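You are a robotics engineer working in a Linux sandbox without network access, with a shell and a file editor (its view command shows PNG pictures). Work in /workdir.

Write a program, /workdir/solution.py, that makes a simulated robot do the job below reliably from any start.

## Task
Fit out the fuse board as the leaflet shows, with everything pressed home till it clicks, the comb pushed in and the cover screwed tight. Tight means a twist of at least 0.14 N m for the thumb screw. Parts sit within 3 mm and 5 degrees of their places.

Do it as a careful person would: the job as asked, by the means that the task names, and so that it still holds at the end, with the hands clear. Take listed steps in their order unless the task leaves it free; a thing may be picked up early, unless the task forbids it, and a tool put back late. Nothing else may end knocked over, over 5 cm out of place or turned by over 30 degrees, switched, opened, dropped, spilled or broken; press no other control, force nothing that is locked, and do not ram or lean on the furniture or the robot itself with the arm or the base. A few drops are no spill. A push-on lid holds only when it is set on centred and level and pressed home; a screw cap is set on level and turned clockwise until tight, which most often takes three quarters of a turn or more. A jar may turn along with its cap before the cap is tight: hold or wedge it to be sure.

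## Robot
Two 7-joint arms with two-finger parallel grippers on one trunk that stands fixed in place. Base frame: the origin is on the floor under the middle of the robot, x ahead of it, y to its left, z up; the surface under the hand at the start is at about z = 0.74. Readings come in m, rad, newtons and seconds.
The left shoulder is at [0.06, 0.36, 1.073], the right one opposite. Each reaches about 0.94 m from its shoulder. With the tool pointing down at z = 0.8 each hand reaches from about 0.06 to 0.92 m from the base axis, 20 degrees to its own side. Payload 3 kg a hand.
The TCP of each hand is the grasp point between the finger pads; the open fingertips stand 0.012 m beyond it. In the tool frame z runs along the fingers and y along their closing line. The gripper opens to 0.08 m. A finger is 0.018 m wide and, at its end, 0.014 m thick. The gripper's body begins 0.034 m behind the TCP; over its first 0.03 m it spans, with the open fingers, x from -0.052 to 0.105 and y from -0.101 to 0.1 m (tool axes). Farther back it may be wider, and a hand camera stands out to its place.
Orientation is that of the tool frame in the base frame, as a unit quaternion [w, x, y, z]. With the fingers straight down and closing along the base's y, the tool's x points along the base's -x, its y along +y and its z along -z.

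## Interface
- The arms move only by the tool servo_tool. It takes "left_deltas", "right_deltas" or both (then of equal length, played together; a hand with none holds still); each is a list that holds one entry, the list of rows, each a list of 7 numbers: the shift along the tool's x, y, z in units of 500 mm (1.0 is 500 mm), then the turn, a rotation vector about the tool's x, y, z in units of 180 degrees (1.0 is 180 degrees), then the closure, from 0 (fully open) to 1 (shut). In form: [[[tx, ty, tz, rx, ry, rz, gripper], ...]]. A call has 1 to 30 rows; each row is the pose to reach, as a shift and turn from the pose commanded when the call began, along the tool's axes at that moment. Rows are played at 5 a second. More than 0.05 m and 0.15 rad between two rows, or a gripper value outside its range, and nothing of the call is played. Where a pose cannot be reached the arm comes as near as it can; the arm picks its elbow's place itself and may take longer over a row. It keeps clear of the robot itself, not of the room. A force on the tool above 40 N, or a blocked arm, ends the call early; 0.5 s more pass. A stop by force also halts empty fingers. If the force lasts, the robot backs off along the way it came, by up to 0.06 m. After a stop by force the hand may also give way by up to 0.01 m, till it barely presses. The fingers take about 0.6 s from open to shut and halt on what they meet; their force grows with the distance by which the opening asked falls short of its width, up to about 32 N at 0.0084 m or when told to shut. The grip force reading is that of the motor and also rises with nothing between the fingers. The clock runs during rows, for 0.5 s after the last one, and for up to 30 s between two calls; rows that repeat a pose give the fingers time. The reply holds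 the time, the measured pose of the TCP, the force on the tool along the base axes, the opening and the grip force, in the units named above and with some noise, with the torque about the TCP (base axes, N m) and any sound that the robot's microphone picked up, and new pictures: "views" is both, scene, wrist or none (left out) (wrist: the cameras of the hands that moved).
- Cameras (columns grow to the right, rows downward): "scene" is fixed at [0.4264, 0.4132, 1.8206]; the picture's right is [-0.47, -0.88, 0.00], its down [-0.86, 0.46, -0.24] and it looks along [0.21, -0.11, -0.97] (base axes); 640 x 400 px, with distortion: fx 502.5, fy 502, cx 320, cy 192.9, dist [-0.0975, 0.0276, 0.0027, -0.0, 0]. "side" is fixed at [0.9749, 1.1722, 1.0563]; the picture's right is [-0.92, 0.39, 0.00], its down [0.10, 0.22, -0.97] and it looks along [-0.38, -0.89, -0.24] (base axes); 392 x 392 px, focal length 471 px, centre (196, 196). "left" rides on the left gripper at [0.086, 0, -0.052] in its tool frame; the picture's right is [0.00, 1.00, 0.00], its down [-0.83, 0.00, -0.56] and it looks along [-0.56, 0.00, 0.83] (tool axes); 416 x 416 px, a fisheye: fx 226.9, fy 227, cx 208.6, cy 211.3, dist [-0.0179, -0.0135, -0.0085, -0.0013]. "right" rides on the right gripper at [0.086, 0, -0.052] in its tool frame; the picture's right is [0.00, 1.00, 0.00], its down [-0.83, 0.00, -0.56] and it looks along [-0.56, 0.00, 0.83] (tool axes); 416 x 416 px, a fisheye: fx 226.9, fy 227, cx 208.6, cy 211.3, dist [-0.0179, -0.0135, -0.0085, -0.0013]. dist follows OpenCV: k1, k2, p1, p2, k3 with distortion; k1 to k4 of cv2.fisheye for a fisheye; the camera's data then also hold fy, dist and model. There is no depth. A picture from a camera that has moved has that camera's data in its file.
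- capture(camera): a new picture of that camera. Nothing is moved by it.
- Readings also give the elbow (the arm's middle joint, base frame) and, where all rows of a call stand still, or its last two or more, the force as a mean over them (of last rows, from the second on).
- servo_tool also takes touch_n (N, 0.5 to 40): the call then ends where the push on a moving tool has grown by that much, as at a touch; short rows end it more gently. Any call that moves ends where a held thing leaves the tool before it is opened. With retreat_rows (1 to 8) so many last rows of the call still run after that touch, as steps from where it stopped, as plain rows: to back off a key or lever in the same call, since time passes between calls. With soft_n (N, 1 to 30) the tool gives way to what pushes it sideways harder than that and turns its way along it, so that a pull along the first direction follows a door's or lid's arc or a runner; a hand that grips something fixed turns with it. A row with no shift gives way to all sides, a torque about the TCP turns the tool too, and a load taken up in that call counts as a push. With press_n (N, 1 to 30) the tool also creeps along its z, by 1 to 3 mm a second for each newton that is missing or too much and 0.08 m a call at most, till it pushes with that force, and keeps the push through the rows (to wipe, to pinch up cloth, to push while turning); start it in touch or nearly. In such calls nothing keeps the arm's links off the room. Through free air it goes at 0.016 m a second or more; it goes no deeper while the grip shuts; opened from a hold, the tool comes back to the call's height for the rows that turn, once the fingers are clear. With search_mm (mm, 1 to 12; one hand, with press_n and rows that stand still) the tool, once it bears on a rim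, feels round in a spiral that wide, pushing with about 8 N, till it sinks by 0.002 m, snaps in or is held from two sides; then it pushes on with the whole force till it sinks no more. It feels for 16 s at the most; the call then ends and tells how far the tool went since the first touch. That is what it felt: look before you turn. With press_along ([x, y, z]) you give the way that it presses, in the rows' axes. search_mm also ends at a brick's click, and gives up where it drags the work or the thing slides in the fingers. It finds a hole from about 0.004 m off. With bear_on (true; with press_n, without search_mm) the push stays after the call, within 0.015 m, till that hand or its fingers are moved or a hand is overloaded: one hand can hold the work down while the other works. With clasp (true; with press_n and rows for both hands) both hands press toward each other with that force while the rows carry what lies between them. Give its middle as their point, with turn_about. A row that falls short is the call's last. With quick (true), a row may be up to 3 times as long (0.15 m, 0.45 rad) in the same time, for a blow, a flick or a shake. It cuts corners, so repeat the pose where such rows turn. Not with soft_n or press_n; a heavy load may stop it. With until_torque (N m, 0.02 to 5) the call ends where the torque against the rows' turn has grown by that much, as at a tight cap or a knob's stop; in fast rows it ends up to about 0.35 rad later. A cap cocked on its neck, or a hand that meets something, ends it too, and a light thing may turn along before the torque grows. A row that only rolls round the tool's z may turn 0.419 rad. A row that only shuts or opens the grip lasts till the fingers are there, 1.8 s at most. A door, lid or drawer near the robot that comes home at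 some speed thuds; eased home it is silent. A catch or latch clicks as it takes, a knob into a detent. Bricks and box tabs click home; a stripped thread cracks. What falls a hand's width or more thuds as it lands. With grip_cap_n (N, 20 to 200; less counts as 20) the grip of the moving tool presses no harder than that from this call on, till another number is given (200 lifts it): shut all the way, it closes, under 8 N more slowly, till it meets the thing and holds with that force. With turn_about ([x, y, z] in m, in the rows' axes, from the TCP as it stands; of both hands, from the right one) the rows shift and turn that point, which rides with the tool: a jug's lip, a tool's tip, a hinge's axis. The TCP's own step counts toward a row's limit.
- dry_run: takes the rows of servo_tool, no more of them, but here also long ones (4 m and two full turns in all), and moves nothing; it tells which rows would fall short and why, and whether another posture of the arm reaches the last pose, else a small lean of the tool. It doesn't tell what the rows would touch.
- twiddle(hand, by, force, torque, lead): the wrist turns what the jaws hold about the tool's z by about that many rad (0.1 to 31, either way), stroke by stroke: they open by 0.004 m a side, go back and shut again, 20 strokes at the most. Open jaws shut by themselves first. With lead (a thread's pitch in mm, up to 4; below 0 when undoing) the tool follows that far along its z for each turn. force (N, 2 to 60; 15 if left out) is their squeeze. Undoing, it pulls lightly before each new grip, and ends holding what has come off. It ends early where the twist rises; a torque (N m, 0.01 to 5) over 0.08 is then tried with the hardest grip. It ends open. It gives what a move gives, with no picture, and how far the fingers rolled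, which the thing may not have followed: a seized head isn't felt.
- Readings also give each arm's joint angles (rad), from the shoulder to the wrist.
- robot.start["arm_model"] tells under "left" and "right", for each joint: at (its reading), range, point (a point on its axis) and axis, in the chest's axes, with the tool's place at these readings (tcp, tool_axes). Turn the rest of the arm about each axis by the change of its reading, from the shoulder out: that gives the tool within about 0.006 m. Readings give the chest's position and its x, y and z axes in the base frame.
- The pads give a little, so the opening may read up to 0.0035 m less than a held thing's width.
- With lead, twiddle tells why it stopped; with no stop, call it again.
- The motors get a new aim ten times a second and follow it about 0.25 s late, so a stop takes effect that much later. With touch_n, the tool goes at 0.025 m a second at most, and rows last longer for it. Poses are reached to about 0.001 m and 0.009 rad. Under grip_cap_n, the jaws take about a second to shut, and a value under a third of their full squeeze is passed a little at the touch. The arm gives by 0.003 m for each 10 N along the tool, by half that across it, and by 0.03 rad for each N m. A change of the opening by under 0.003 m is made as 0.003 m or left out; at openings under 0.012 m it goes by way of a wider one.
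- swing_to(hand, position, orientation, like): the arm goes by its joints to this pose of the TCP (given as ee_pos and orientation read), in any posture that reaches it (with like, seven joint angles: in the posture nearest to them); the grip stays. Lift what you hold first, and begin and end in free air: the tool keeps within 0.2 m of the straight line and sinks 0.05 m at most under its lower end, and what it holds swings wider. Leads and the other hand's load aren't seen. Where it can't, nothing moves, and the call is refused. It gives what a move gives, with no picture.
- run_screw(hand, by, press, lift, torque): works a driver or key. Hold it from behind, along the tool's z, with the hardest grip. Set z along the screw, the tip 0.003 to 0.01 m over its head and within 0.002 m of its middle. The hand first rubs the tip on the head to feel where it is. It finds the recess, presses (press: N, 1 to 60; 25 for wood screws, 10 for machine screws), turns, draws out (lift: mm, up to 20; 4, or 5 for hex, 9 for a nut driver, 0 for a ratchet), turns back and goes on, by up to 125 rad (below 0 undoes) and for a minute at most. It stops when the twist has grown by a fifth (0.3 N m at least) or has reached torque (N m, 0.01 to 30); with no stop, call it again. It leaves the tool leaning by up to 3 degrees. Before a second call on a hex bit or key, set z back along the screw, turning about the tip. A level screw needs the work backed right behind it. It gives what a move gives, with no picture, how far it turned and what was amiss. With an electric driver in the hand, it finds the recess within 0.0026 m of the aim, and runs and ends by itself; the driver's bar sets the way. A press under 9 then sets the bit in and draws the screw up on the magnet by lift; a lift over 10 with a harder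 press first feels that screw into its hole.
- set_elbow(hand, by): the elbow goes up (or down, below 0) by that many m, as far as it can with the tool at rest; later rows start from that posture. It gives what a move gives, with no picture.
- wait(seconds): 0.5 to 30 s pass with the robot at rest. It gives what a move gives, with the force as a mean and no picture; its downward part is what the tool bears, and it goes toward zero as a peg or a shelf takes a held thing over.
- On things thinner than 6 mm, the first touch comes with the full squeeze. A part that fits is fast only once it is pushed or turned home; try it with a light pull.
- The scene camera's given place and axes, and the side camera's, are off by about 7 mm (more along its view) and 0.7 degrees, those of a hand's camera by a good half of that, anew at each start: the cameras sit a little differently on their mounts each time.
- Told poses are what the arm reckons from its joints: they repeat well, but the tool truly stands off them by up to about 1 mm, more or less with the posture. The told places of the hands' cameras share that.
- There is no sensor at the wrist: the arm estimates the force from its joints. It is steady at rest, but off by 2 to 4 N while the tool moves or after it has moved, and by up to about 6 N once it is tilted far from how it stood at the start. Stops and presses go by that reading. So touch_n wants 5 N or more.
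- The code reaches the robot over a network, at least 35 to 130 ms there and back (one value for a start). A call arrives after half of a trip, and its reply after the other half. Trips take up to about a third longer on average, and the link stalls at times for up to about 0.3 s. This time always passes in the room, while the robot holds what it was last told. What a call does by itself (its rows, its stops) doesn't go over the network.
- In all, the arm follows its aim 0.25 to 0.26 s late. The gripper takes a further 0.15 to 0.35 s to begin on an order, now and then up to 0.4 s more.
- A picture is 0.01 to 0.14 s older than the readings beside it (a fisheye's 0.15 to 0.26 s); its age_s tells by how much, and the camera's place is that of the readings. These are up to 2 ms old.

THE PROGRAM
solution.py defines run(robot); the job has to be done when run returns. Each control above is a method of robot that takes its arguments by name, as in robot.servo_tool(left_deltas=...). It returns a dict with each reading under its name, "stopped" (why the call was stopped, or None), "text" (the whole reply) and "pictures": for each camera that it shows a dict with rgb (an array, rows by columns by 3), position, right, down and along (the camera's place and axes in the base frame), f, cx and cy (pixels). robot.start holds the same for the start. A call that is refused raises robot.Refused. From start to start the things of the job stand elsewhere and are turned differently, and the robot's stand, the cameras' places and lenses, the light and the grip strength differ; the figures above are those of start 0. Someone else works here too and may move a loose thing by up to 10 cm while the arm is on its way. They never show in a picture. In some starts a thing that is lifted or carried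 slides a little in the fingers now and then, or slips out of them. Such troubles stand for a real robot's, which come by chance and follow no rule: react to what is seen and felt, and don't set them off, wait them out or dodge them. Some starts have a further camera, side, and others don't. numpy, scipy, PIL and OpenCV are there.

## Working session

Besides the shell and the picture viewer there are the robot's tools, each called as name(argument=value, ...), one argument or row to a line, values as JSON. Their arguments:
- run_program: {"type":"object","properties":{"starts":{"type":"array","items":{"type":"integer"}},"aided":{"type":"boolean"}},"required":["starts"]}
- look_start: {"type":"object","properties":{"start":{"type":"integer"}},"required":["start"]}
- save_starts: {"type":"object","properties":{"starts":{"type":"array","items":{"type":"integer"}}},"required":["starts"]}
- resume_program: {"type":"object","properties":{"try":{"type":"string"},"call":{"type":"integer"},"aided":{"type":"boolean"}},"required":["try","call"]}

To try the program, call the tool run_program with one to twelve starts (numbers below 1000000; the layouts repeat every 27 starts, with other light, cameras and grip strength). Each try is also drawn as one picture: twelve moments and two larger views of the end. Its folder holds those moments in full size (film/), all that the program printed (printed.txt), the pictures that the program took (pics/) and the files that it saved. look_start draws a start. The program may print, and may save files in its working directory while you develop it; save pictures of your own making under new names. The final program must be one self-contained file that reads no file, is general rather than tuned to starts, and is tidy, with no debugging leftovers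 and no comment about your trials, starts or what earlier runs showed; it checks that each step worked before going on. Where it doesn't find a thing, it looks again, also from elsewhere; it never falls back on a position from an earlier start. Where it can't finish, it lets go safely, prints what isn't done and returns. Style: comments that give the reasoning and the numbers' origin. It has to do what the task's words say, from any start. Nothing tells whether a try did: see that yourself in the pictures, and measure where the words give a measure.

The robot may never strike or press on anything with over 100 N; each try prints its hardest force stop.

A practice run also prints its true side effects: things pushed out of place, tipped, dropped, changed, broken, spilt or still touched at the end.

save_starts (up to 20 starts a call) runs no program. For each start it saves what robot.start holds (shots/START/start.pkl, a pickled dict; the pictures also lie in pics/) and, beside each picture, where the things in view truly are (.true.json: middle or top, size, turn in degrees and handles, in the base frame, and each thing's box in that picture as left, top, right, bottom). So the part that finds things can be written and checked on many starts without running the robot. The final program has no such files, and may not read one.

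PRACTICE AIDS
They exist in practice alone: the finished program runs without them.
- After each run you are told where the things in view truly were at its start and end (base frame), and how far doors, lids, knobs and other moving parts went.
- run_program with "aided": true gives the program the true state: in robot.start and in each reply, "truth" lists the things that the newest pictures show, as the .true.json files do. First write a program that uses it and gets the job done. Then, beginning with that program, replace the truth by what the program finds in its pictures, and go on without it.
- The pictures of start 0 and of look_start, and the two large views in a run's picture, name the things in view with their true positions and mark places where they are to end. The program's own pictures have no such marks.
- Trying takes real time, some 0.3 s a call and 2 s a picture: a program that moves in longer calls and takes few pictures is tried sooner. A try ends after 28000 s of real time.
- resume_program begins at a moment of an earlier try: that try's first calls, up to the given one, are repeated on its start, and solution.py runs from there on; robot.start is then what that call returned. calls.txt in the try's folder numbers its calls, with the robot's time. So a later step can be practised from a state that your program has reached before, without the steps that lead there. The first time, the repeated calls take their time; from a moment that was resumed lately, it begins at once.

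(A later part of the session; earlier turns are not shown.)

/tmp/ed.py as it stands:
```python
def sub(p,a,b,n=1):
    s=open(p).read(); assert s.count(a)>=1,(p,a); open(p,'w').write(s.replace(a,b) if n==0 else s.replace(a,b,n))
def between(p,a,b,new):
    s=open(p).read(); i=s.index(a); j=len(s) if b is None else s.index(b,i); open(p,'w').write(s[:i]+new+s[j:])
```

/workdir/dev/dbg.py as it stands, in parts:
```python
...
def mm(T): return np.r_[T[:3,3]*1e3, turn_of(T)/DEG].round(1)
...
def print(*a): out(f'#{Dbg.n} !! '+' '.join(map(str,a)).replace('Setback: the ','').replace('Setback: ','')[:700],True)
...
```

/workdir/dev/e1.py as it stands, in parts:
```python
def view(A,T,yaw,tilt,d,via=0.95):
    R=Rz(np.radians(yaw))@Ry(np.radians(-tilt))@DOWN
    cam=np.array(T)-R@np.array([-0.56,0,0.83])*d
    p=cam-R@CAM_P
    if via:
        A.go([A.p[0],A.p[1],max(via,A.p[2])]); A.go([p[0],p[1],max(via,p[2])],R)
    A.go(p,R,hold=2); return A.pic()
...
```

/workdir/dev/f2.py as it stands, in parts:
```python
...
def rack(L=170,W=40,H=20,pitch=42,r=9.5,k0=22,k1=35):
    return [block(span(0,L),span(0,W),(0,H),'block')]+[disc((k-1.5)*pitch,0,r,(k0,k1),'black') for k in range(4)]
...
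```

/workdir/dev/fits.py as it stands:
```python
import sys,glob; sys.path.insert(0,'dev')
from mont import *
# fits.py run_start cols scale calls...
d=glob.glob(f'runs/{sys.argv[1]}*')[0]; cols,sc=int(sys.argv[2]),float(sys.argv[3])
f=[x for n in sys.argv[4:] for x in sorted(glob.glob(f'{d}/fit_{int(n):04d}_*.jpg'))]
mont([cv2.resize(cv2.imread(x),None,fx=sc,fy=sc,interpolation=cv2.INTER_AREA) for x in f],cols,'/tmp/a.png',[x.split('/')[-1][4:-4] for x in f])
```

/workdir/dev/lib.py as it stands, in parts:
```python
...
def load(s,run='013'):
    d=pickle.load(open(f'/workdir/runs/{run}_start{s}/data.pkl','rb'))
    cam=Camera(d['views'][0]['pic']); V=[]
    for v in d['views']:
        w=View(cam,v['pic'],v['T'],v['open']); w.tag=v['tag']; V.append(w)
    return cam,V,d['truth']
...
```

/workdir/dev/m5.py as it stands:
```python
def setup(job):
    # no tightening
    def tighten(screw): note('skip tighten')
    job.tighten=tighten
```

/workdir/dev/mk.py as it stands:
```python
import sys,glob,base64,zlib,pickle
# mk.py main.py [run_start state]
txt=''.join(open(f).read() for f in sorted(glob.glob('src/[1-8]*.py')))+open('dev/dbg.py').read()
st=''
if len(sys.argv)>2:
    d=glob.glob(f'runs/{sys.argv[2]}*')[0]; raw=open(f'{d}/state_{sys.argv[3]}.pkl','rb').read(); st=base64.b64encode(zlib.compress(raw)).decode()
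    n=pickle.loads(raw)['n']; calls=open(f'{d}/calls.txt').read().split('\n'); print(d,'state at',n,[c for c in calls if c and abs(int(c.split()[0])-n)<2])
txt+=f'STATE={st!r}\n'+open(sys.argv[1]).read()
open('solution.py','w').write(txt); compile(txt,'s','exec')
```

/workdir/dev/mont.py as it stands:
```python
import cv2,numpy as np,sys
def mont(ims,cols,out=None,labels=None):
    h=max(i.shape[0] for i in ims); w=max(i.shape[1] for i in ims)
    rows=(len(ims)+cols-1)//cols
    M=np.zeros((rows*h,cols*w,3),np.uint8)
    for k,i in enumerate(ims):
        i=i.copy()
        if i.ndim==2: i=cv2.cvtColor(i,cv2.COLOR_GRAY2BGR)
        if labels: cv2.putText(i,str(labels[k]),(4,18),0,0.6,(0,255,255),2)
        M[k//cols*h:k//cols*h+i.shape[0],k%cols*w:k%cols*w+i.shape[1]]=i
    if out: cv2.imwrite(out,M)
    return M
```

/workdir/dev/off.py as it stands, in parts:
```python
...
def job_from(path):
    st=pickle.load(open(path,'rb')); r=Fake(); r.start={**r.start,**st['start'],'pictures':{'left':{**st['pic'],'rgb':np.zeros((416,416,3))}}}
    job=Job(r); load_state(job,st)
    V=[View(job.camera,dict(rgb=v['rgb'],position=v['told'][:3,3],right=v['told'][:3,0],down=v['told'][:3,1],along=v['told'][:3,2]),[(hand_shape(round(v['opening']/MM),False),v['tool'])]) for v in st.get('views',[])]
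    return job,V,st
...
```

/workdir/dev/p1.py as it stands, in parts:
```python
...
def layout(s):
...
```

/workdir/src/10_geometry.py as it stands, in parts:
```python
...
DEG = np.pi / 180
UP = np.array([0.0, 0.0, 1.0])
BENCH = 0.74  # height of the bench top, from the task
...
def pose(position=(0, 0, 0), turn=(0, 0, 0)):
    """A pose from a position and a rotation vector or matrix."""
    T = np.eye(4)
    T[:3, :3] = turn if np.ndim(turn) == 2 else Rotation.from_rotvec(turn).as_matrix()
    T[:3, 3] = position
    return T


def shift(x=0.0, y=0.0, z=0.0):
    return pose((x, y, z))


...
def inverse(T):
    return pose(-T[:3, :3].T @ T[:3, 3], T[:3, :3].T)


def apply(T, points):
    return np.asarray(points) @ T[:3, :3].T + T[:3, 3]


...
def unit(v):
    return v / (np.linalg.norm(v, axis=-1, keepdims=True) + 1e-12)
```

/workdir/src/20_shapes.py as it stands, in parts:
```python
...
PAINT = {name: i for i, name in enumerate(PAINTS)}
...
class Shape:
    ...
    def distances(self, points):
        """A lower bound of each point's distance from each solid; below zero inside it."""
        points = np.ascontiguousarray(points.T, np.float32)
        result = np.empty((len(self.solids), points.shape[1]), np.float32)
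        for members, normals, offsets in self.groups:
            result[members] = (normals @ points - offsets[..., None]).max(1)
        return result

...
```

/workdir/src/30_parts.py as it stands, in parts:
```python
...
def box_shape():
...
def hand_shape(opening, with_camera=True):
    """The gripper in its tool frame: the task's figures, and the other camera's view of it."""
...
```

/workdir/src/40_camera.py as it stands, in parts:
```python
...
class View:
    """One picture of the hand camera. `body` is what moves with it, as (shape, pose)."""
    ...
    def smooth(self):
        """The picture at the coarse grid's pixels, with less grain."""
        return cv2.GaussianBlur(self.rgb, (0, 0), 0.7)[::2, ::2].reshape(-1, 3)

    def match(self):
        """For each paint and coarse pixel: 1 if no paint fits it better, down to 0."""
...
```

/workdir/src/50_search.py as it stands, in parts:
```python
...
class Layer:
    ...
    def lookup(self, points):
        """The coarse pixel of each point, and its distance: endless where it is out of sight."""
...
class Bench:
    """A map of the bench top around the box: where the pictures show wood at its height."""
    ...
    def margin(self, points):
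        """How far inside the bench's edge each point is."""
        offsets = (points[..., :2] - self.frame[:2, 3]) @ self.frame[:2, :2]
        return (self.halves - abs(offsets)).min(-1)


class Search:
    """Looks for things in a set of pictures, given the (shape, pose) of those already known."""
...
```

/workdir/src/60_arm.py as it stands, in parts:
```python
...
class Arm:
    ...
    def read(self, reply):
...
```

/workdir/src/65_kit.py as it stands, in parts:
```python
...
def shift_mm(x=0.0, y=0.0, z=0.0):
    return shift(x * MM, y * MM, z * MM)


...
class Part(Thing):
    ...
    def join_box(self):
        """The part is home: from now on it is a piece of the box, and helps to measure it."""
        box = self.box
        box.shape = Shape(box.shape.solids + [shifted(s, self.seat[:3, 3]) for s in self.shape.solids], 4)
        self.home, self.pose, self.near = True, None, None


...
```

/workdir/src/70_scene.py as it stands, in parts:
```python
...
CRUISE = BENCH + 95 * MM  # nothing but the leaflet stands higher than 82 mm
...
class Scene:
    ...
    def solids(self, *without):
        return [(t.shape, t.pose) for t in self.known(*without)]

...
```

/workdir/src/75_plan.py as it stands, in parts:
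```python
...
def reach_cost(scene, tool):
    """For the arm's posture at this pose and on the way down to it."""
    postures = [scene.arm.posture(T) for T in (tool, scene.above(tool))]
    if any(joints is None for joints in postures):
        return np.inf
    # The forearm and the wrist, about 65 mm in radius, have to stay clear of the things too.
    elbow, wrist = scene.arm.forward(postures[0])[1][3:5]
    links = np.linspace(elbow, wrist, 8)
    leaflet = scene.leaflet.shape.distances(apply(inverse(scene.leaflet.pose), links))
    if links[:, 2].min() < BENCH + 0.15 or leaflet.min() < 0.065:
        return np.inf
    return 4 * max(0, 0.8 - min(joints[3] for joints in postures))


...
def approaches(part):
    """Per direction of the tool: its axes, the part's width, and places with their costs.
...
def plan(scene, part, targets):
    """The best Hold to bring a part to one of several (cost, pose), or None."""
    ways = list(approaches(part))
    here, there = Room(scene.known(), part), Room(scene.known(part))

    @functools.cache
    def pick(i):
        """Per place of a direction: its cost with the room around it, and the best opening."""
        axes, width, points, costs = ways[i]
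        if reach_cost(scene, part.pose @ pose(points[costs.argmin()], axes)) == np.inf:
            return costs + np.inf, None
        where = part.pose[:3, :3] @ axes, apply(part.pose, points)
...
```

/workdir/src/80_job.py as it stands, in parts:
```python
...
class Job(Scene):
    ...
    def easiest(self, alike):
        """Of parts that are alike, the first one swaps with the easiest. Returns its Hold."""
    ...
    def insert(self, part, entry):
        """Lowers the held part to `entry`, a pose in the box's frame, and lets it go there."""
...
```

```bash
cd /workdir && cat > /tmp/q2.py <<'EOF'
import pickle,cv2,numpy as np,sys
sys.path.insert(0,'dev'); from mont import mont
ims=[]
for s in range(27):
    p=pickle.load(open(f'shots/{s}/start.pkl','rb'))['pictures']['scene']
    xs,ys=np.meshgrid(np.arange(0.6,1.05,0.002),np.arange(0.9,0.45,-0.002))
    P=np.dstack([xs,ys,np.full_like(xs,0.775)]).reshape(-1,3)
    R=np.array([p['right'],p['down'],p['along']]); c=(P-p['position'])@R.T
    K=np.array([[p['f'],0,p['cx']],[0,p['fy'],p['cy']],[0,0,1]])
    uv,_=cv2.projectPoints(c,np.zeros(3),np.zeros(3),K,np.array(p['dist']))
    im=cv2.remap(np.asarray(p['rgb'])[...,::-1].copy(),uv.reshape(*xs.shape,2).astype(np.float32),None,cv2.INTER_CUBIC)
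    for r,col in ((0.8,(0,255,0)),(0.86,(0,255,255)),(0.9,(0,0,255))):
        cv2.circle(im,(int((0.06-0.6)/0.002),int((0.9-0.36)/0.002)),int(r/0.002),col,1)
    ims.append(im)
mont(ims,7,'/tmp/a.png',[str(s) for s in range(27)])
EOF
python /tmp/q2.py
```

```text
(no output)
```

View /tmp/a.png

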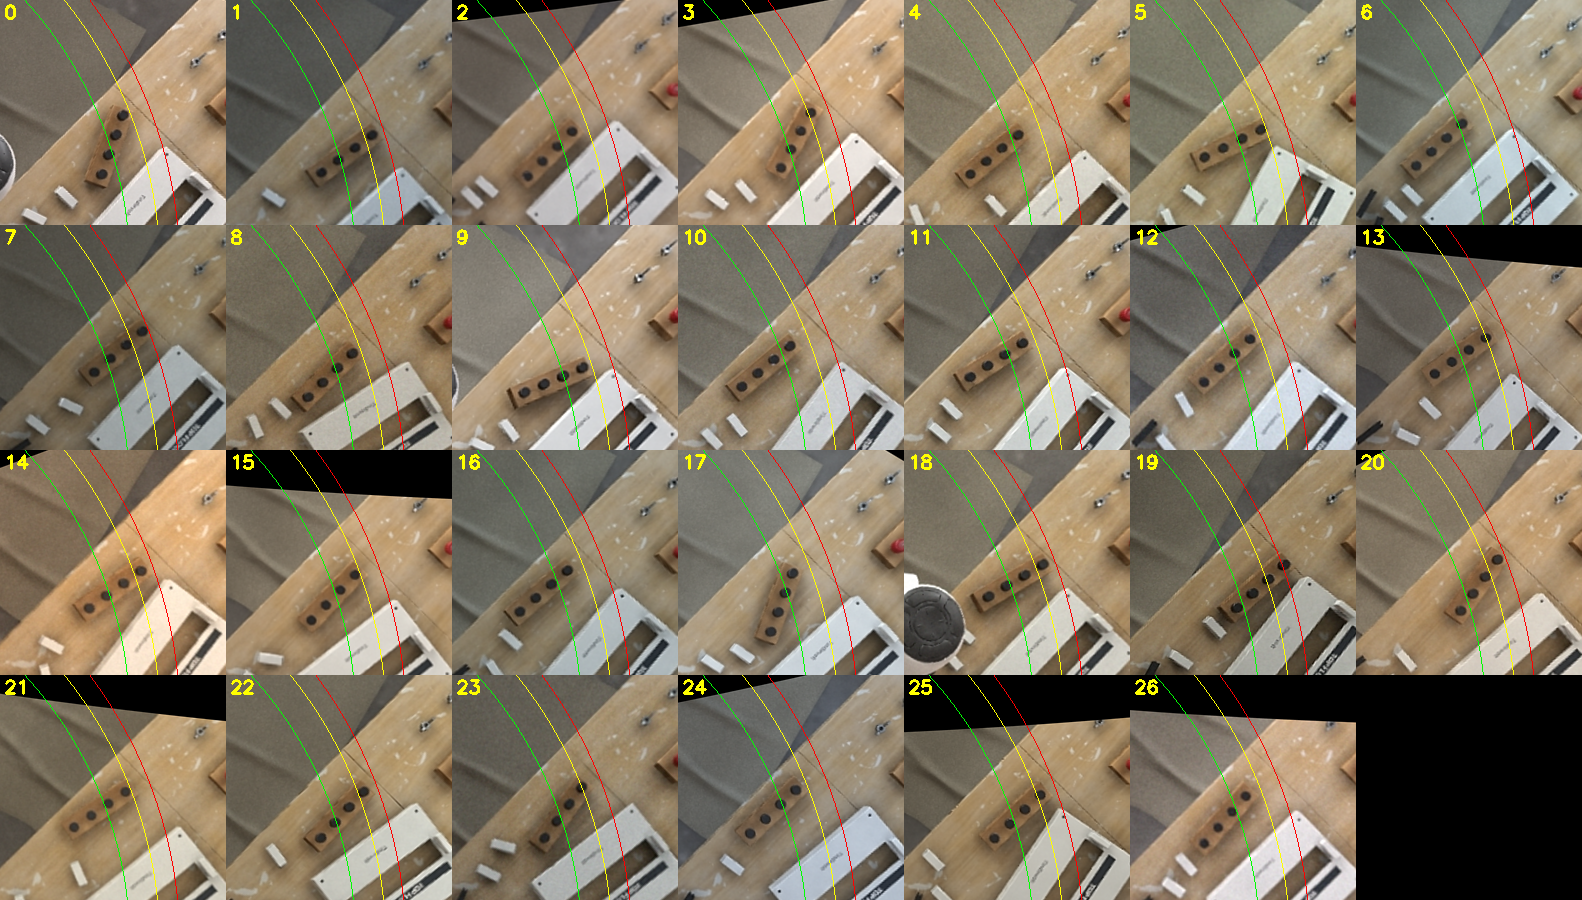

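```bash
cd /workdir && python - <<'EOF'
exec(open('/tmp/ed.py').read())
sub('src/75_plan.py','''    leaflet = scene.leaflet.shape.distances(apply(inverse(scene.leaflet.pose), links))
    if links[:, 2].min() < BENCH + 0.15 or leaflet.min() < 0.065:
        return np.inf
''','''    near = scene.solids() if links[:, 2].min() < CRUISE + 0.065 else [(scene.leaflet.shape, scene.leaflet.pose)]
    if min(links[:, 2].min() - BENCH, *(s.distances(apply(inverse(T), links)).min() for s, T in near)) < 0.065:
        return np.inf
''')
sub('src/75_plan.py','''    ways = list(approaches(part))
''','''    if not part.keyed:
        # A round part can be gripped at any turn: one pair of its faces is set level and square to the arm.
        axis, reach = part.pose[:3, 2], part.pose[:3, 3] - scene.arm.points[0]
        across = unit(np.cross(axis, reach if abs(axis[2]) > 0.95 else UP))
        part.pose = pose(part.pose[:3, 3], np.c_[across, np.cross(axis, across), axis])
    ways = list(approaches(part))
''')
EOF
cat > /tmp/q.py <<'EOF'
__name__='x'
exec(open('dev/p1.py').read())
job=layout(1); sh=job.arm.points[0]
for p in job.parts[:19]: p.join_box()
job.box.pose=shift_mm(-15,15)@job.box.pose
p=job.parts[19]; T0=p.pose; R0=job.rack.pose; d=unit((T0[:3,3]-sh)*(1,1,0))
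for ex in (-0.03,-0.01,0,0.005,0.01,0.015,0.02):
    p.pose=shift(*d*ex)@T0; job.rack.pose=shift(*d*ex)@R0; t0=time.time()
    h=job.easiest([p]); print(round(np.linalg.norm((p.pose[:3,3]-sh)[:2]),3), h and (round(h.cost,1),mm(h.grasp),round(np.arccos(-h.grasp[2,2])/DEG)),time.time()-t0)
EOF
python /tmp/q.py
```

```text
0.851 (np.float64(2.3), array([  0. ,   0. ,  32.1, 116.4, 116.4, -20.5]), 20) 0.7817018032073975
0.871 (np.float64(3.9), array([   0. ,    0. ,   32.1,  109.2, -109.2,   31.3]), 32) 0.9257795810699463
0.881 (np.float64(4.5), array([   0. ,    0. ,   32.1,  109.2, -109.2,   31.3]), 32) 1.963616132736206
0.886 (np.float64(6.4), array([   0. ,    0. ,   32.1,  100.8, -100.8,   41.8]), 45) 2.17388916015625
0.891 (np.float64(6.7), array([   0. ,    0. ,   32.1,  100.8, -100.8,   41.8]), 45) 2.393993377685547
0.896 None 2.667853355407715
0.901 None 2.763106107711792
```

```bash
cd /workdir && python dev/mk.py dev/m5.py
```

```text
(no output)
```

run_program(
  starts=[5,3],
)

```text
start 5: the program ran to its end; ended at 409 s after 166 calls; force stops 0; side effects: none; picture: runs/022_start5/film.png
truly, at the start (base frame, m): fuse board box middle [0.694, 0.239, 0.771], turned -134.0 degrees; comb busbar middle [0.53, 0.277, 0.748], turned -140.0 degrees; cable entry plate middle [0.568, 0.455, 0.753], turned -138.0 degrees; cable entry plate middle [0.578, 0.384, 0.753], turned -141.0 degrees; fuse board cover middle [0.922, 0.465, 0.763], turned -119.0 degrees; red main switch middle [0.604, -0.055, 0.778], turned -153.0 degrees; blue residual current switch middle [0.581, 0.101, 0.778], turned -127.0 degrees; yellow twenty-five amp breaker middle [0.533, 0.05, 0.778], turned -144.0 degrees; blue twenty amp breaker middle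 [0.491, 0.188, 0.778], turned -137.0 degrees; grey sixteen amp breaker middle [0.398, 0.081, 0.778], turned -129.0 degrees; grey sixteen amp breaker middle [0.457, 0.149, 0.778], turned -136.0 degrees; red ten amp breaker middle [0.421, 0.12, 0.778], turned -142.0 degrees; green six amp breaker middle [0.528, -0.102, 0.778], turned -122.0 degrees; blue neutral bar middle [0.446, 0.321, 0.752], turned -140.0 degrees; green earth bar middle [0.315, 0.187, 0.752], turned -144.0 degrees; blanking plug middle [0.688, 0.473, 0.748], turned -155.0 degrees
truly, at the end (base frame, m): fuse board box middle [0.692, 0.245, 0.771], turned -135.0 degrees; comb busbar middle [0.53, 0.277, 0.748], turned -140.0 degrees; cable entry plate middle [0.568, 0.455, 0.753], turned -138.0 degrees; cable entry plate middle [0.794, 0.215, 0.761], turned -135.0 degrees; fuse board cover middle [0.922, 0.465, 0.763], turned -119.0 degrees; red main switch middle [0.604, -0.055, 0.778], turned -153.0 degrees; blue residual current switch middle [0.581, 0.101, 0.778], turned -127.0 degrees; yellow twenty-five amp breaker middle [0.533, 0.05, 0.778], turned -144.0 degrees; blue twenty amp breaker middle [0.491, 0.188, 0.778], turned -137.0 degrees; grey sixteen amp breaker middle [0.398, 0.081, 0.778], turned -129.0 degrees; grey sixteen amp breaker middle [0.457, 0.149, 0.778], turned -136.0 degrees; red ten amp breaker middle [0.421, 0.12, 0.778], turned -142.0 degrees; green six amp breaker middle [0.528, -0.102, 0.778], turned -122.0 degrees; blue neutral bar middle [0.776, 0.236, 0.756], turned -135.0 degrees; green earth bar middle [0.703, 0.162, 0.756], turned 45.0 degrees; blanking plug middle [0.688, 0.473, 0.748], turned -155.0 degrees
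#55 !! earth bar is not where it was
#79 !! earth bar did not go in
#123 !! right entry plate is not where it was
#133 !! right entry plate is not where it was
#142 !! right entry plate is not where it was
#151 !! right entry plate is not where it was
#159 !! right entry plate is not where it was
#165 !! a pose is out of reach
#165 !! a pose is out of reach
#165 !! a pose is out of reach
#165 !! a pose is out of reach
#165 !! a pose is out of reach
#165 !! a pose is out of reach
#165 !! a pose is out of reach
#165 !! a pose is out of reach
#165 !! a pose is out of reach
#165 !! a pose is out of reach
#165 !! a pose is out of reach
#165 !! a pose is out of reach
#165 !! a pose is out of reach
#165 !! a pose is out of reach
#165 !! a pose is out of reach
#165 !! a pose is out of reach
#165 !! a pose is out of reach
#165 !! a pose is out of reach
#165 !! a pose is out of reach
#165 !! a pose is out of reach
#166 !! END ['right entry plate'] real 349

start 3: the program ran to its end; ended at 578 s after 243 calls; force stops 0; side effects: none; picture: runs/022_start3/film.png
truly, at the start (base frame, m): fuse board box middle [0.728, 0.247, 0.771], turned -135.0 degrees; comb busbar middle [0.56, 0.296, 0.748], turned -150.0 degrees; cable entry plate middle [0.559, 0.411, 0.753], turned -158.0 degrees; cable entry plate middle [0.638, 0.414, 0.753], turned -143.0 degrees; fuse board cover middle [0.928, 0.475, 0.763], turned -134.0 degrees; red main switch middle [0.568, 0.044, 0.778], turned -157.0 degrees; blue residual current switch middle [0.612, 0.101, 0.778], turned -143.0 degrees; yellow twenty-five amp breaker middle [0.401, 0.086, 0.778], turned -140.0 degrees; blue twenty amp breaker middle [0.503, 0.195, 0.778], turned -158.0 degrees; grey sixteen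 amp breaker middle [0.442, -0.054, 0.778], turned -127.0 degrees; grey sixteen amp breaker middle [0.488, 0.125, 0.778], turned -128.0 degrees; red ten amp breaker middle [0.431, 0.118, 0.778], turned -132.0 degrees; green six amp breaker middle [0.476, 0.003, 0.778], turned -166.0 degrees; blue neutral bar middle [0.434, 0.235, 0.752], turned -153.0 degrees; green earth bar middle [0.319, 0.151, 0.752], turned -113.0 degrees; blanking plug middle [0.667, 0.502, 0.748], turned -128.0 degrees
truly, at the end (base frame, m): fuse board box middle [0.727, 0.248, 0.771], turned -135.0 degrees; comb busbar middle [0.56, 0.296, 0.748], turned -150.0 degrees; cable entry plate middle [0.559, 0.411, 0.753], turned -158.0 degrees; cable entry plate middle [0.638, 0.414, 0.753], turned -143.0 degrees; fuse board cover middle [0.928, 0.475, 0.763], turned -134.0 degrees; red main switch middle [0.568, 0.044, 0.778], turned -157.0 degrees; blue residual current switch middle [0.612, 0.101, 0.778], turned -143.0 degrees; yellow twenty-five amp breaker middle [0.385, 0.124, 0.779], turned -134.0 degrees; blue twenty amp breaker middle [0.503, 0.195, 0.778], turned -158.0 degrees; grey sixteen amp breaker middle [0.442, -0.054, 0.778], turned -127.0 degrees; grey sixteen amp breaker middle [0.508, 0.109, 0.778], turned 150.0 degrees; red ten amp breaker middle [0.431, 0.117, 0.778], turned -132.0 degrees; green six amp breaker middle [0.476, 0.003, 0.778], turned -166.0 degrees; blue neutral bar middle [0.811, 0.238, 0.756], turned -135.0 degrees; green earth bar middle [0.319, 0.151, 0.752], turned -113.0 degrees; blanking plug middle [0.667, 0.502, 0.748], turned -128.0 degrees
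#102 !! part has slipped out of the fingers
#119 !! part has slipped out of the fingers
#130 !! earth bar is not where it was
#141 !! earth bar is not where it was
#151 !! earth bar is not where it was
#161 !! earth bar is not where it was
#171 !! earth bar is not where it was
#181 !! earth bar is not where it was
#191 !! earth bar is not where it was
#201 !! earth bar is not where it was
#211 !! earth bar is not where it was
#221 !! earth bar is not where it was
#231 !! earth bar is not where it was
#242 !! earth bar is not where it was
#243 !! END ['earth bar'] real 409
```

```bash
cd /workdir; grep -v '^   ' runs/022_start5/log.txt | cut -c1-230 | head -90
```

```text
#19 survey merits=[1.34, 1.54]
#36 measure box merit=1.43 edges=0.62 moved=[-0.1  0.   0.  -0.   0.  -0. ]
#36 found rack merit=0.74 at=[814.7 630.8 740.   -0.   -0.   26.2]
#36 found cover merit=1.58 at=[ 922.9  466.8  740.     0.     0.  -118.7]
#36 found main switch merit=1.25 at=[ 605.1  -54.9  740.     0.     0.  -153.7]
#36 found residual current switch merit=1.4 at=[ 581.7  101.2  740.     0.    -0.  -127.5]
#36 found yellow breaker 5 merit=1.23 at=[ 533.5   51.1  740.     0.    -0.  -144.1]
#36 found blue breaker 6 merit=1.5 at=[ 491.9  189.   740.     0.    -0.  -136.7]
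#36 found red breaker 9 merit=1.14 at=[ 421.9  121.1  740.     0.    -0.  -142.2]
#36 found green breaker 10 merit=1.48 at=[ 529.5 -101.4  740.     0.    -0.  -121.6]
#36 found comb merit=1.45 at=[ 531.5  277.1  740.    -0.     0.  -140.3]
#36 found neutral bar merit=1.07 at=[446.5 321.3 740.   -0.   -0.   40.1]
#36 found earth bar merit=0.62 at=[ 316.   187.2  740.    -0.    -0.  -144.2]
#36 found left entry plate merit=1.44 at=[ 578.5  384.8  740.    -0.     0.  -140.7]
#36 found right entry plate merit=0.88 at=[197.8  79.5 740.    0.    0.  135.5]
#36 found grey breaker 7 merit=1.22 at=[ 399.1   82.   740.    -0.    -0.  -128.5]
#36 found grey breaker 8 merit=1.18 at=[ 458.2  150.4  740.     0.     0.  -136.1]
#36 found blanking plug 11 merit=1.38 at=[ 689.1  474.   740.     0.     0.  -154.8]
#36 found blanking plug 12 merit=1.45 at=[738.6 528.9 740.    0.   -0.   53.2]
#36 plan neutral bar hold=(1.0, array([  0. ,   0. ,  18.5, 180. ,   0. ,  -0. ]), 26, None)
#38 measure neutral bar merit=1.33 edges=0.73 moved=[ 0.  -0.6  0.   0.   0.  -0.1]
#40 measure neutral bar merit=1.36 edges=0.74 moved=[-0.2 -0.3  0.  -0.  -0.   0. ]
#42 gripped opening=11.1 width=12.0 off=[-0.4 -0.   0.7  0.1 -0.1 -0.1]
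#45 hold neutral bar merit=1.56 edges=0.75 drift=1.95 moved=[-0.6 -0.3 -0.4  0.  -0.1 -0.3]
#45 measure box merit=1.42 edges=0.65 moved=[ 0.9 -0.4  0.  -0.  -0.   0.1]
#47 hold neutral bar merit=1.41 edges=0.65 drift=1.05 moved=[-0.4 -0.1  0.5  0.1  0.9 -0.1]
#47 measure box merit=1.39 edges=0.6 moved=[-0.1  0.2  0.  -0.  -0.  -0. ]
#49 lowered proud=0.5 entry=[  0.    0.    1.5   0.   -0.  180. ] at=[ -0.4   0.4   0.6   0.2  -0.1 179.9]
#50 pressed clicked=True
#53 HOME neutral bar 
#53 STATE 1 real=82.46
#53 plan earth bar hold=(5.4, array([   0. ,    0. ,   21.5,   -0. , -148. ,   -0. ]), 26, None)
#55 measure earth bar merit=0.53 edges=0.68 moved=[ 0.6  0.5  0.  -0.   0.   0.1]
#55 !! earth bar is not where it was
#61 review right entry plate merit=0.7
#61 review yellow breaker 5 merit=1.37
#61 review blue breaker 6 merit=1.36
#61 review grey breaker 7 merit=1.3
#61 review grey breaker 8 merit=1.42
#61 review red breaker 9 merit=1.22
#61 seek earth bar found=[(np.float64(1.26), [315.4, 186.8, 740.0, 0.0, -0.0, -144.1]), (np.float64(1.28), [315.8, 187.0, 741.9, 1.0, 0.3, -144.1])]
#61 plan earth bar hold=(5.3, array([   0. ,    0. ,   21.5,   -0. , -148.8,   -0. ]), 26, None)
#64 measure earth bar merit=0.66 edges=0.7 moved=[ 0.1 -0.   0.  -0.   0.   0.1]
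#66 measure earth bar merit=1.04 edges=0.75 moved=[ 0.   0.4  0.   0.  -0.  -0.2]
#68 gripped opening=11.1 width=12.0 off=[ 0.1  0.6  0.3 -0.  -0.2 -0.1]
#72 hold earth bar merit=1.57 edges=0.84 drift=0.83 moved=[-1.2  0.1  1.7 -0.1 -1.4 -0.2]
#72 measure box merit=1.38 edges=0.63 moved=[ 1.1 -2.6  0.  -0.  -0.  -0. ]
#74 hold earth bar merit=1.41 edges=0.72 drift=0.66 moved=[-0.3  0.2  0.6  0.1 -0.9  0. ]
#74 measure box merit=1.31 edges=0.58 moved=[ 0.2  0.1  0.  -0.   0.  -0.1]
#76 lowered proud=3.94 entry=[ -0.   -0.    2.1   0.   -9.4 179.8] at=[  -0.3   -0.5    4.6    0.1    9.  -179.7]
#77 hold earth bar merit=1.3 edges=0.65 drift=0.82 moved=[-0.1  0.2  0.2  0.  -2.2  0. ]
#78 felt proud=1.25 at=[ -2.5  -0.7   1.9  -0.1  -8.7 179.4]
#79 !! earth bar did not go in
#82 hold earth bar merit=1.59 edges=0.84 drift=1.15 moved=[-0.8 -0.1  1.6 -0.8 -0.6  0. ]
#82 measure box merit=1.37 edges=0.63 moved=[-2.4 -2.2  0.  -0.  -0.  -0. ]
#84 hold earth bar merit=1.33 edges=0.7 drift=1.29 moved=[-0.7  0.2  1.1 -0.6 -0.4  0.1]
#84 measure box merit=1.31 edges=0.58 moved=[-0.  -0.1 -0.  -0.   0.  -0.1]
#86 lowered proud=2.39 entry=[  0.   -0.    2.1   0.   -9.4 179.8] at=[ -0.    1.    3.3  -0.7  -8.7 179.4]
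#91 measure box merit=1.36 edges=0.61 moved=[-0.5  0.2  0.  -0.   0.   0. ]
#91 measure earth bar merit=1.48 edges=0.74 moved=[-0.1 -0.4  0.  -0.   0.  -0.9]
#91 confirm earth bar offset=[ 0.1  0.4  1.5  0.  -0.  -0.9]
#92 touch tool=[-0.3  0.3 -3.5 -0.1  0.1 -0.2]
#93 pressed clicked=True
#94 fingertips proud=2.28
#95 HOME earth bar 
#95 STATE 2 real=161.81
#95 plan left entry plate hold=(2.1, array([   0. ,    0. ,   28.8, -127.3,  127.3,    0. ]), 78, None)
#97 measure left entry plate merit=1.53 edges=0.69 moved=[ 0.2  0.3 -0.   0.   0.  -0.2]
#99 measure left entry plate merit=1.64 edges=0.73 moved=[-0.1 -0.1 -0.   0.   0.  -0.1]
#101 gripped opening=63.6 width=64.0 off=[ 0.5 -0.1  0.2 -0.3 -0.1  0.1]
#104 hold left entry plate merit=1.95 edges=0.89 drift=0.54 moved=[ 0.3  0.1 -0.2 -0.2  0.2  0.1]
#104 measure box merit=1.44 edges=0.63 moved=[ 0.1 -0.3 -0.   0.  -0.  -0.1]
#106 hold left entry plate merit=1.96 edges=0.88 drift=1.46 moved=[ 0.7  0.3 -0.  -0.4  0.2 -0.1]
#106 measure box merit=1.39 edges=0.58 moved=[-0.  -0.2  0.  -0.   0.  -0. ]
#108 lowered proud=12.09 entry=[-0.  0. 11.  0.  0.  0.] at=[ 0.2  0.3 23.2  0.   0.3 -0.3]
#109 hold left entry plate merit=1.96 edges=0.88 drift=1.46 moved=[ 0.5  0.5 -0.2 -0.5  0.3 -0.3]
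#110 felt proud=-1.63 at=[-1.3  1.   9.4  0.2  0.1  0.1]
#115 measure box merit=1.44 edges=0.63 moved=[-2.1  0.5 -0.   0.   0.  -0.6]
#115 measure left entry plate merit=1.48 edges=0.7 moved=[ 0.3 -0.5 -0.  -0.   0.   0.4]
#115 confirm left entry plate offset=[ 0.3 -0.5 -0.  -0.   0.   0.4]
#116 touch tool=[-0.3 -0.6 -0.5 -0.1 -0.1 -0.3]
#117 pressed clicked=False
#118 fingertips proud=0.38
#119 HOME left entry plate 
#119 STATE 3 real=221.01
#119 plan right entry plate hold=(2.4, array([   0. ,    0.5,   26.8,  122. , -122. ,   10.7]), 78, None)
#121 measure right entry plate merit=0.64 edges=0.28 moved=[-1.9  1.2  0.  -0.   0.  -0.1]
#123 measure right entry plate merit=0.43 edges=0.28 moved=[-2.9 -0.5 -0.  -0.  -0.   0.1]
#123 !! right entry plate is not where it was
#130 review grey breaker 7 merit=1.28
```

```bash
cd /workdir && python dev/fits.py 022_start5 4 0.5 55 64 121 123 130 && grep -v '^   ' runs/022_start5/log.txt | cut -c1-250 | sed -n '91,112p'; ls runs/022_start5 | head -80 | tr '\n' ' '
```

```text
#130 seek right entry plate found=[(np.float64(0.59), [160.8, 32.6, 745.5, -69.3, -69.2, 69.2]), (np.float64(0.7), [262.3, -83.3, 851.0, 76.3, -69.5, 72.9]), (np.float64(0.72), [320.4, -93.0, 778.5, 92.2, -35.8, -101.8]), (np.float64(0.75), [320.5, -
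#130 plan right entry plate hold=(13.0, array([-19. ,  12. ,  12.8, -68.3,  70.7, -70.7]), 40, None)
#133 measure right entry plate merit=-0.09 edges=0.12 moved=[-0.2 -0.1 -0.4 -0.2  0.2  0. ]
#133 !! right entry plate is not where it was
#139 review grey breaker 7 merit=1.08
#139 review red breaker 9 merit=0.74
#139 review green breaker 10 merit=1.26
#139 seek right entry plate found=[(np.float64(1.03), [499.9, -268.3, 745.5, -82.4, -42.8, 42.8]), (np.float64(1.2), [474.8, -231.6, 757.0, 79.6, 36.9, 30.6]), (np.float64(1.19), [474.7, -231.5, 756.9, 79.4, 37.1, 30.4])]
#139 plan right entry plate hold=(13.9, array([-10.5,   2. ,  12.8,  83.5,  39.6,  39.6]), 40, None)
#142 measure right entry plate merit=-0.04 edges=0.21 moved=[-4.5 -0.3 -2.1  0.1 -1.2 -0.1]
#142 !! right entry plate is not where it was
#148 review main switch merit=1.04
#148 review green breaker 10 merit=1.13
#148 seek right entry plate found=[(np.float64(0.87), [300.0, -59.8, 740.0, -0.0, -0.0, -141.6]), (np.float64(1.1), [347.8, -38.9, 808.3, -40.1, -84.8, 115.3]), (np.float64(1.07), [352.7, -44.5, 807.0, -35.0, -86.7, 109.9]), (np.float64(0.83), [348.2
#148 plan right entry plate hold=(7.7, array([   0. ,  -12. ,   20.2, -110.6,  110.6,   29.4]), 78, None)
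#151 measure right entry plate merit=-0.14 edges=0.1 moved=[ 1.8  0.6  3.   0.2  2.4 -0.6]
#151 !! right entry plate is not where it was
#157 review grey breaker 7 merit=1.29
#157 review grey breaker 8 merit=0.78
#157 review red breaker 9 merit=1.03
#157 review green breaker 10 merit=1.44
#157 seek right entry plate found=[(np.float64(1.12), [443.4, -193.5, 772.0, 83.0, 59.2, -83.0]), (np.float64(1.09), [437.8, -204.4, 799.1, -57.1, 69.8, 60.8]), (np.float64(1.09), [442.9, -193.0, 797.6, 113.3, 86.4, -55.7]), (np.float64(0.44), [439.3
calls.txt film film.png fit_0036_001.jpg fit_0038_002.jpg fit_0040_003.jpg fit_0045_004.jpg fit_0045_005.jpg fit_0047_006.jpg fit_0047_007.jpg fit_0055_008.jpg fit_0061_009.jpg fit_0061_010.jpg fit_0061_011.jpg fit_0064_012.jpg fit_0066_013.jpg fit_0072_014.jpg fit_0072_015.jpg fit_0074_016.jpg fit_0074_017.jpg fit_0077_018.jpg fit_0082_019.jpg fit_0082_020.jpg fit_0084_021.jpg fit_0084_022.jpg fit_0091_023.jpg fit_0091_024.jpg fit_0097_025.jpg fit_0099_026.jpg fit_0104_027.jpg fit_0104_028.jpg fit_0106_029.jpg fit_0106_030.jpg fit_0109_031.jpg fit_0115_032.jpg fit_0115_033.jpg fit_0121_034.jpg fit_0123_035.jpg fit_0130_036.jpg fit_0130_037.jpg fit_0130_038.jpg fit_0133_039.jpg fit_0139_040.jpg fit_0139_041.jpg fit_0139_042.jpg fit_0142_043.jpg fit_0148_044.jpg fit_0148_045.jpg fit_0148_046.jpg fit_0151_047.jpg fit_0157_048.jpg fit_0157_049.jpg fit_0157_050.jpg fit_0159_051.jpg fit_0165_052.jpg fit_0165_053.jpg fit_0165_054.jpg log.txt pics printed.txt review_0061.pkl review_0130.pkl review_0139.pkl review_0148.pkl review_0157.pkl review_0165.pkl solution.py state_1.pkl state_2.pkl state_3.pkl 
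```

View /tmp/a.png

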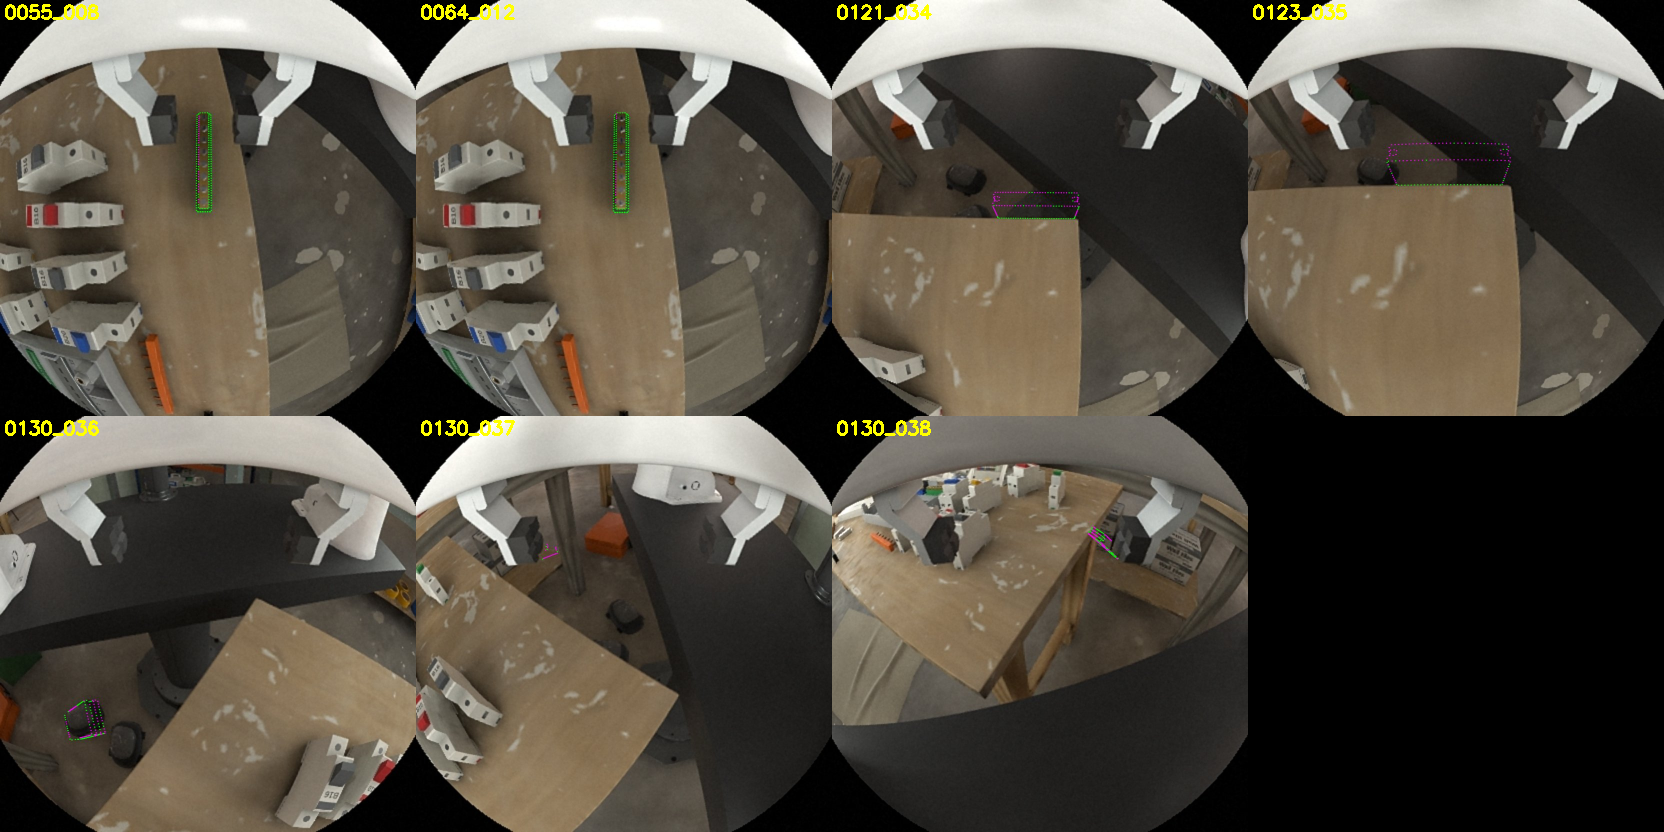

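```bash
cd /workdir && ls runs/022_start5/pics | head -8; cat runs/022_start5/pics/$(ls runs/022_start5/pics | grep left.json | sed -n 2p); echo; ls runs/013_start5 | head; cat >> dev/off.py <<'EOF'
def pic_views(d,cam,first=0,last=9999,opening=80):
    """views from a run's pics folder"""
    V=[]
    for f in sorted(glob.glob(f'{d}/pics/*_left.json'),key=lambda x:int(x.split('/')[-1].split('_')[0])):
        n=int(f.split('/')[-1].split('_')[0])
        if not first<=n<=last: continue
        j=json.load(open(f)); j['rgb']=cv2.imread(f[:-5]+'.png')[...,::-1]
        told=pose(j['position'],np.transpose([j['right'],j['down'],j['along']]))
        seat=pose((0.086,0,-0.052),np.transpose([[0,1,0],[-0.829,0,-0.559],[-0.559,0,0.829]]))
        v=View(cam,j,[(hand_shape(opening,False),told@inverse(seat))]); v.n=n; V.append(v)
    return V
EOF
```

```text
000_left.json
000_left.png
000_right.json
000_right.png
000_scene.json
000_scene.png
000_side.json
000_side.png
{"position": [0.3749, 0.5428, 1.1328], "right": [-0.4987, 0.8668, -0.0021], "down": [0.7163, 0.4135, 0.562], "along": [0.488, 0.2788, -0.8272], "f": 226.9, "cx": 208.6, "cy": 211.3, "fy": 227.0, "dist": [-0.0179, -0.0135, -0.0085, -0.0013], "model": "fisheye", "age_s": 0.187}
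calls.txt
data.pkl
film
film.png
pics
printed.txt
solution.py
```

```bash
cd /workdir && ls runs/022_start5/pics | grep left.png | head -20 | tr '\n' ' '; cat > /tmp/q.py <<'EOF'
exec(open('dev/off.py').read())
ims=[]
for d in ('runs/022_start5','runs/022_start3'):
    job,_,st=job_from(f'{d}/state_1.pkl')
    V=pic_views(d,job.camera,1,16)
    box=job.box; 
    s=Search(V,[(box_shape(),box.pose),(job.leaflet.shape,job.leaflet.pose)])
    b=Bench(s,box.pose)
    wood, seen = np.zeros((2, len(b.points))); col=np.zeros((len(b.points),3)); cols=[]
    for layer in s.layers:
        index, distance = layer.lookup(b.points)
        shows = distance < np.minimum(layer.depth[index], 0.8)
        wood += shows * layer.match[PAINT["wood"], index]; seen += shows
        cols.append(np.where(shows[:,None],layer.view.smooth[index]*job.camera.gain,np.nan))
    share=wood/(seen+.3)
    f=lambda a: cv2.resize(np.clip(a,0,255).astype(np.uint8).reshape(120,120,-1)[::-1,::-1],None,fx=4,fy=4,interpolation=cv2.INTER_NEAREST)
    m=b.margin(b.points)>0
    ims+=[f(np.nan_to_num(np.nanmedian(cols,0))[:,::-1]*1.5),f(np.c_[share*255,share*255,m*120+share*135]),f(np.c_[seen,seen,seen]*15)]
    print(mm(inverse(box.pose)@b.frame),b.halves*1e3, job.bench.halves*1e3)
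mont(ims,3,'/tmp/a.png')
EOF
python /tmp/q.py 2>&1 | grep -v Warn
```

```text
000_left.png 006_left.png 008_left.png 011_left.png 013_left.png 016_left.png 018_left.png 021_left.png 023_left.png 026_left.png 028_left.png 031_left.png 035_left.png 037_left.png 040_left.png 042_left.png 045_left.png 048_left.png 050_left.png 057_left.png   ims+=[f(np.nan_to_num(np.nanmedian(cols,0))[:,::-1]*1.5),f(np.c_[share*255,share*255,m*120+share*135]),f(np.c_[seen,seen,seen]*15)]
[-122.7   56.9   -0.     0.    -0.  -154.3] [654.5 490.5] [704.8 431.9]
[ -99.4  112.3    0.    -0.     0.  -179.1] [701.9 407.8] [705.3 427.7]
```

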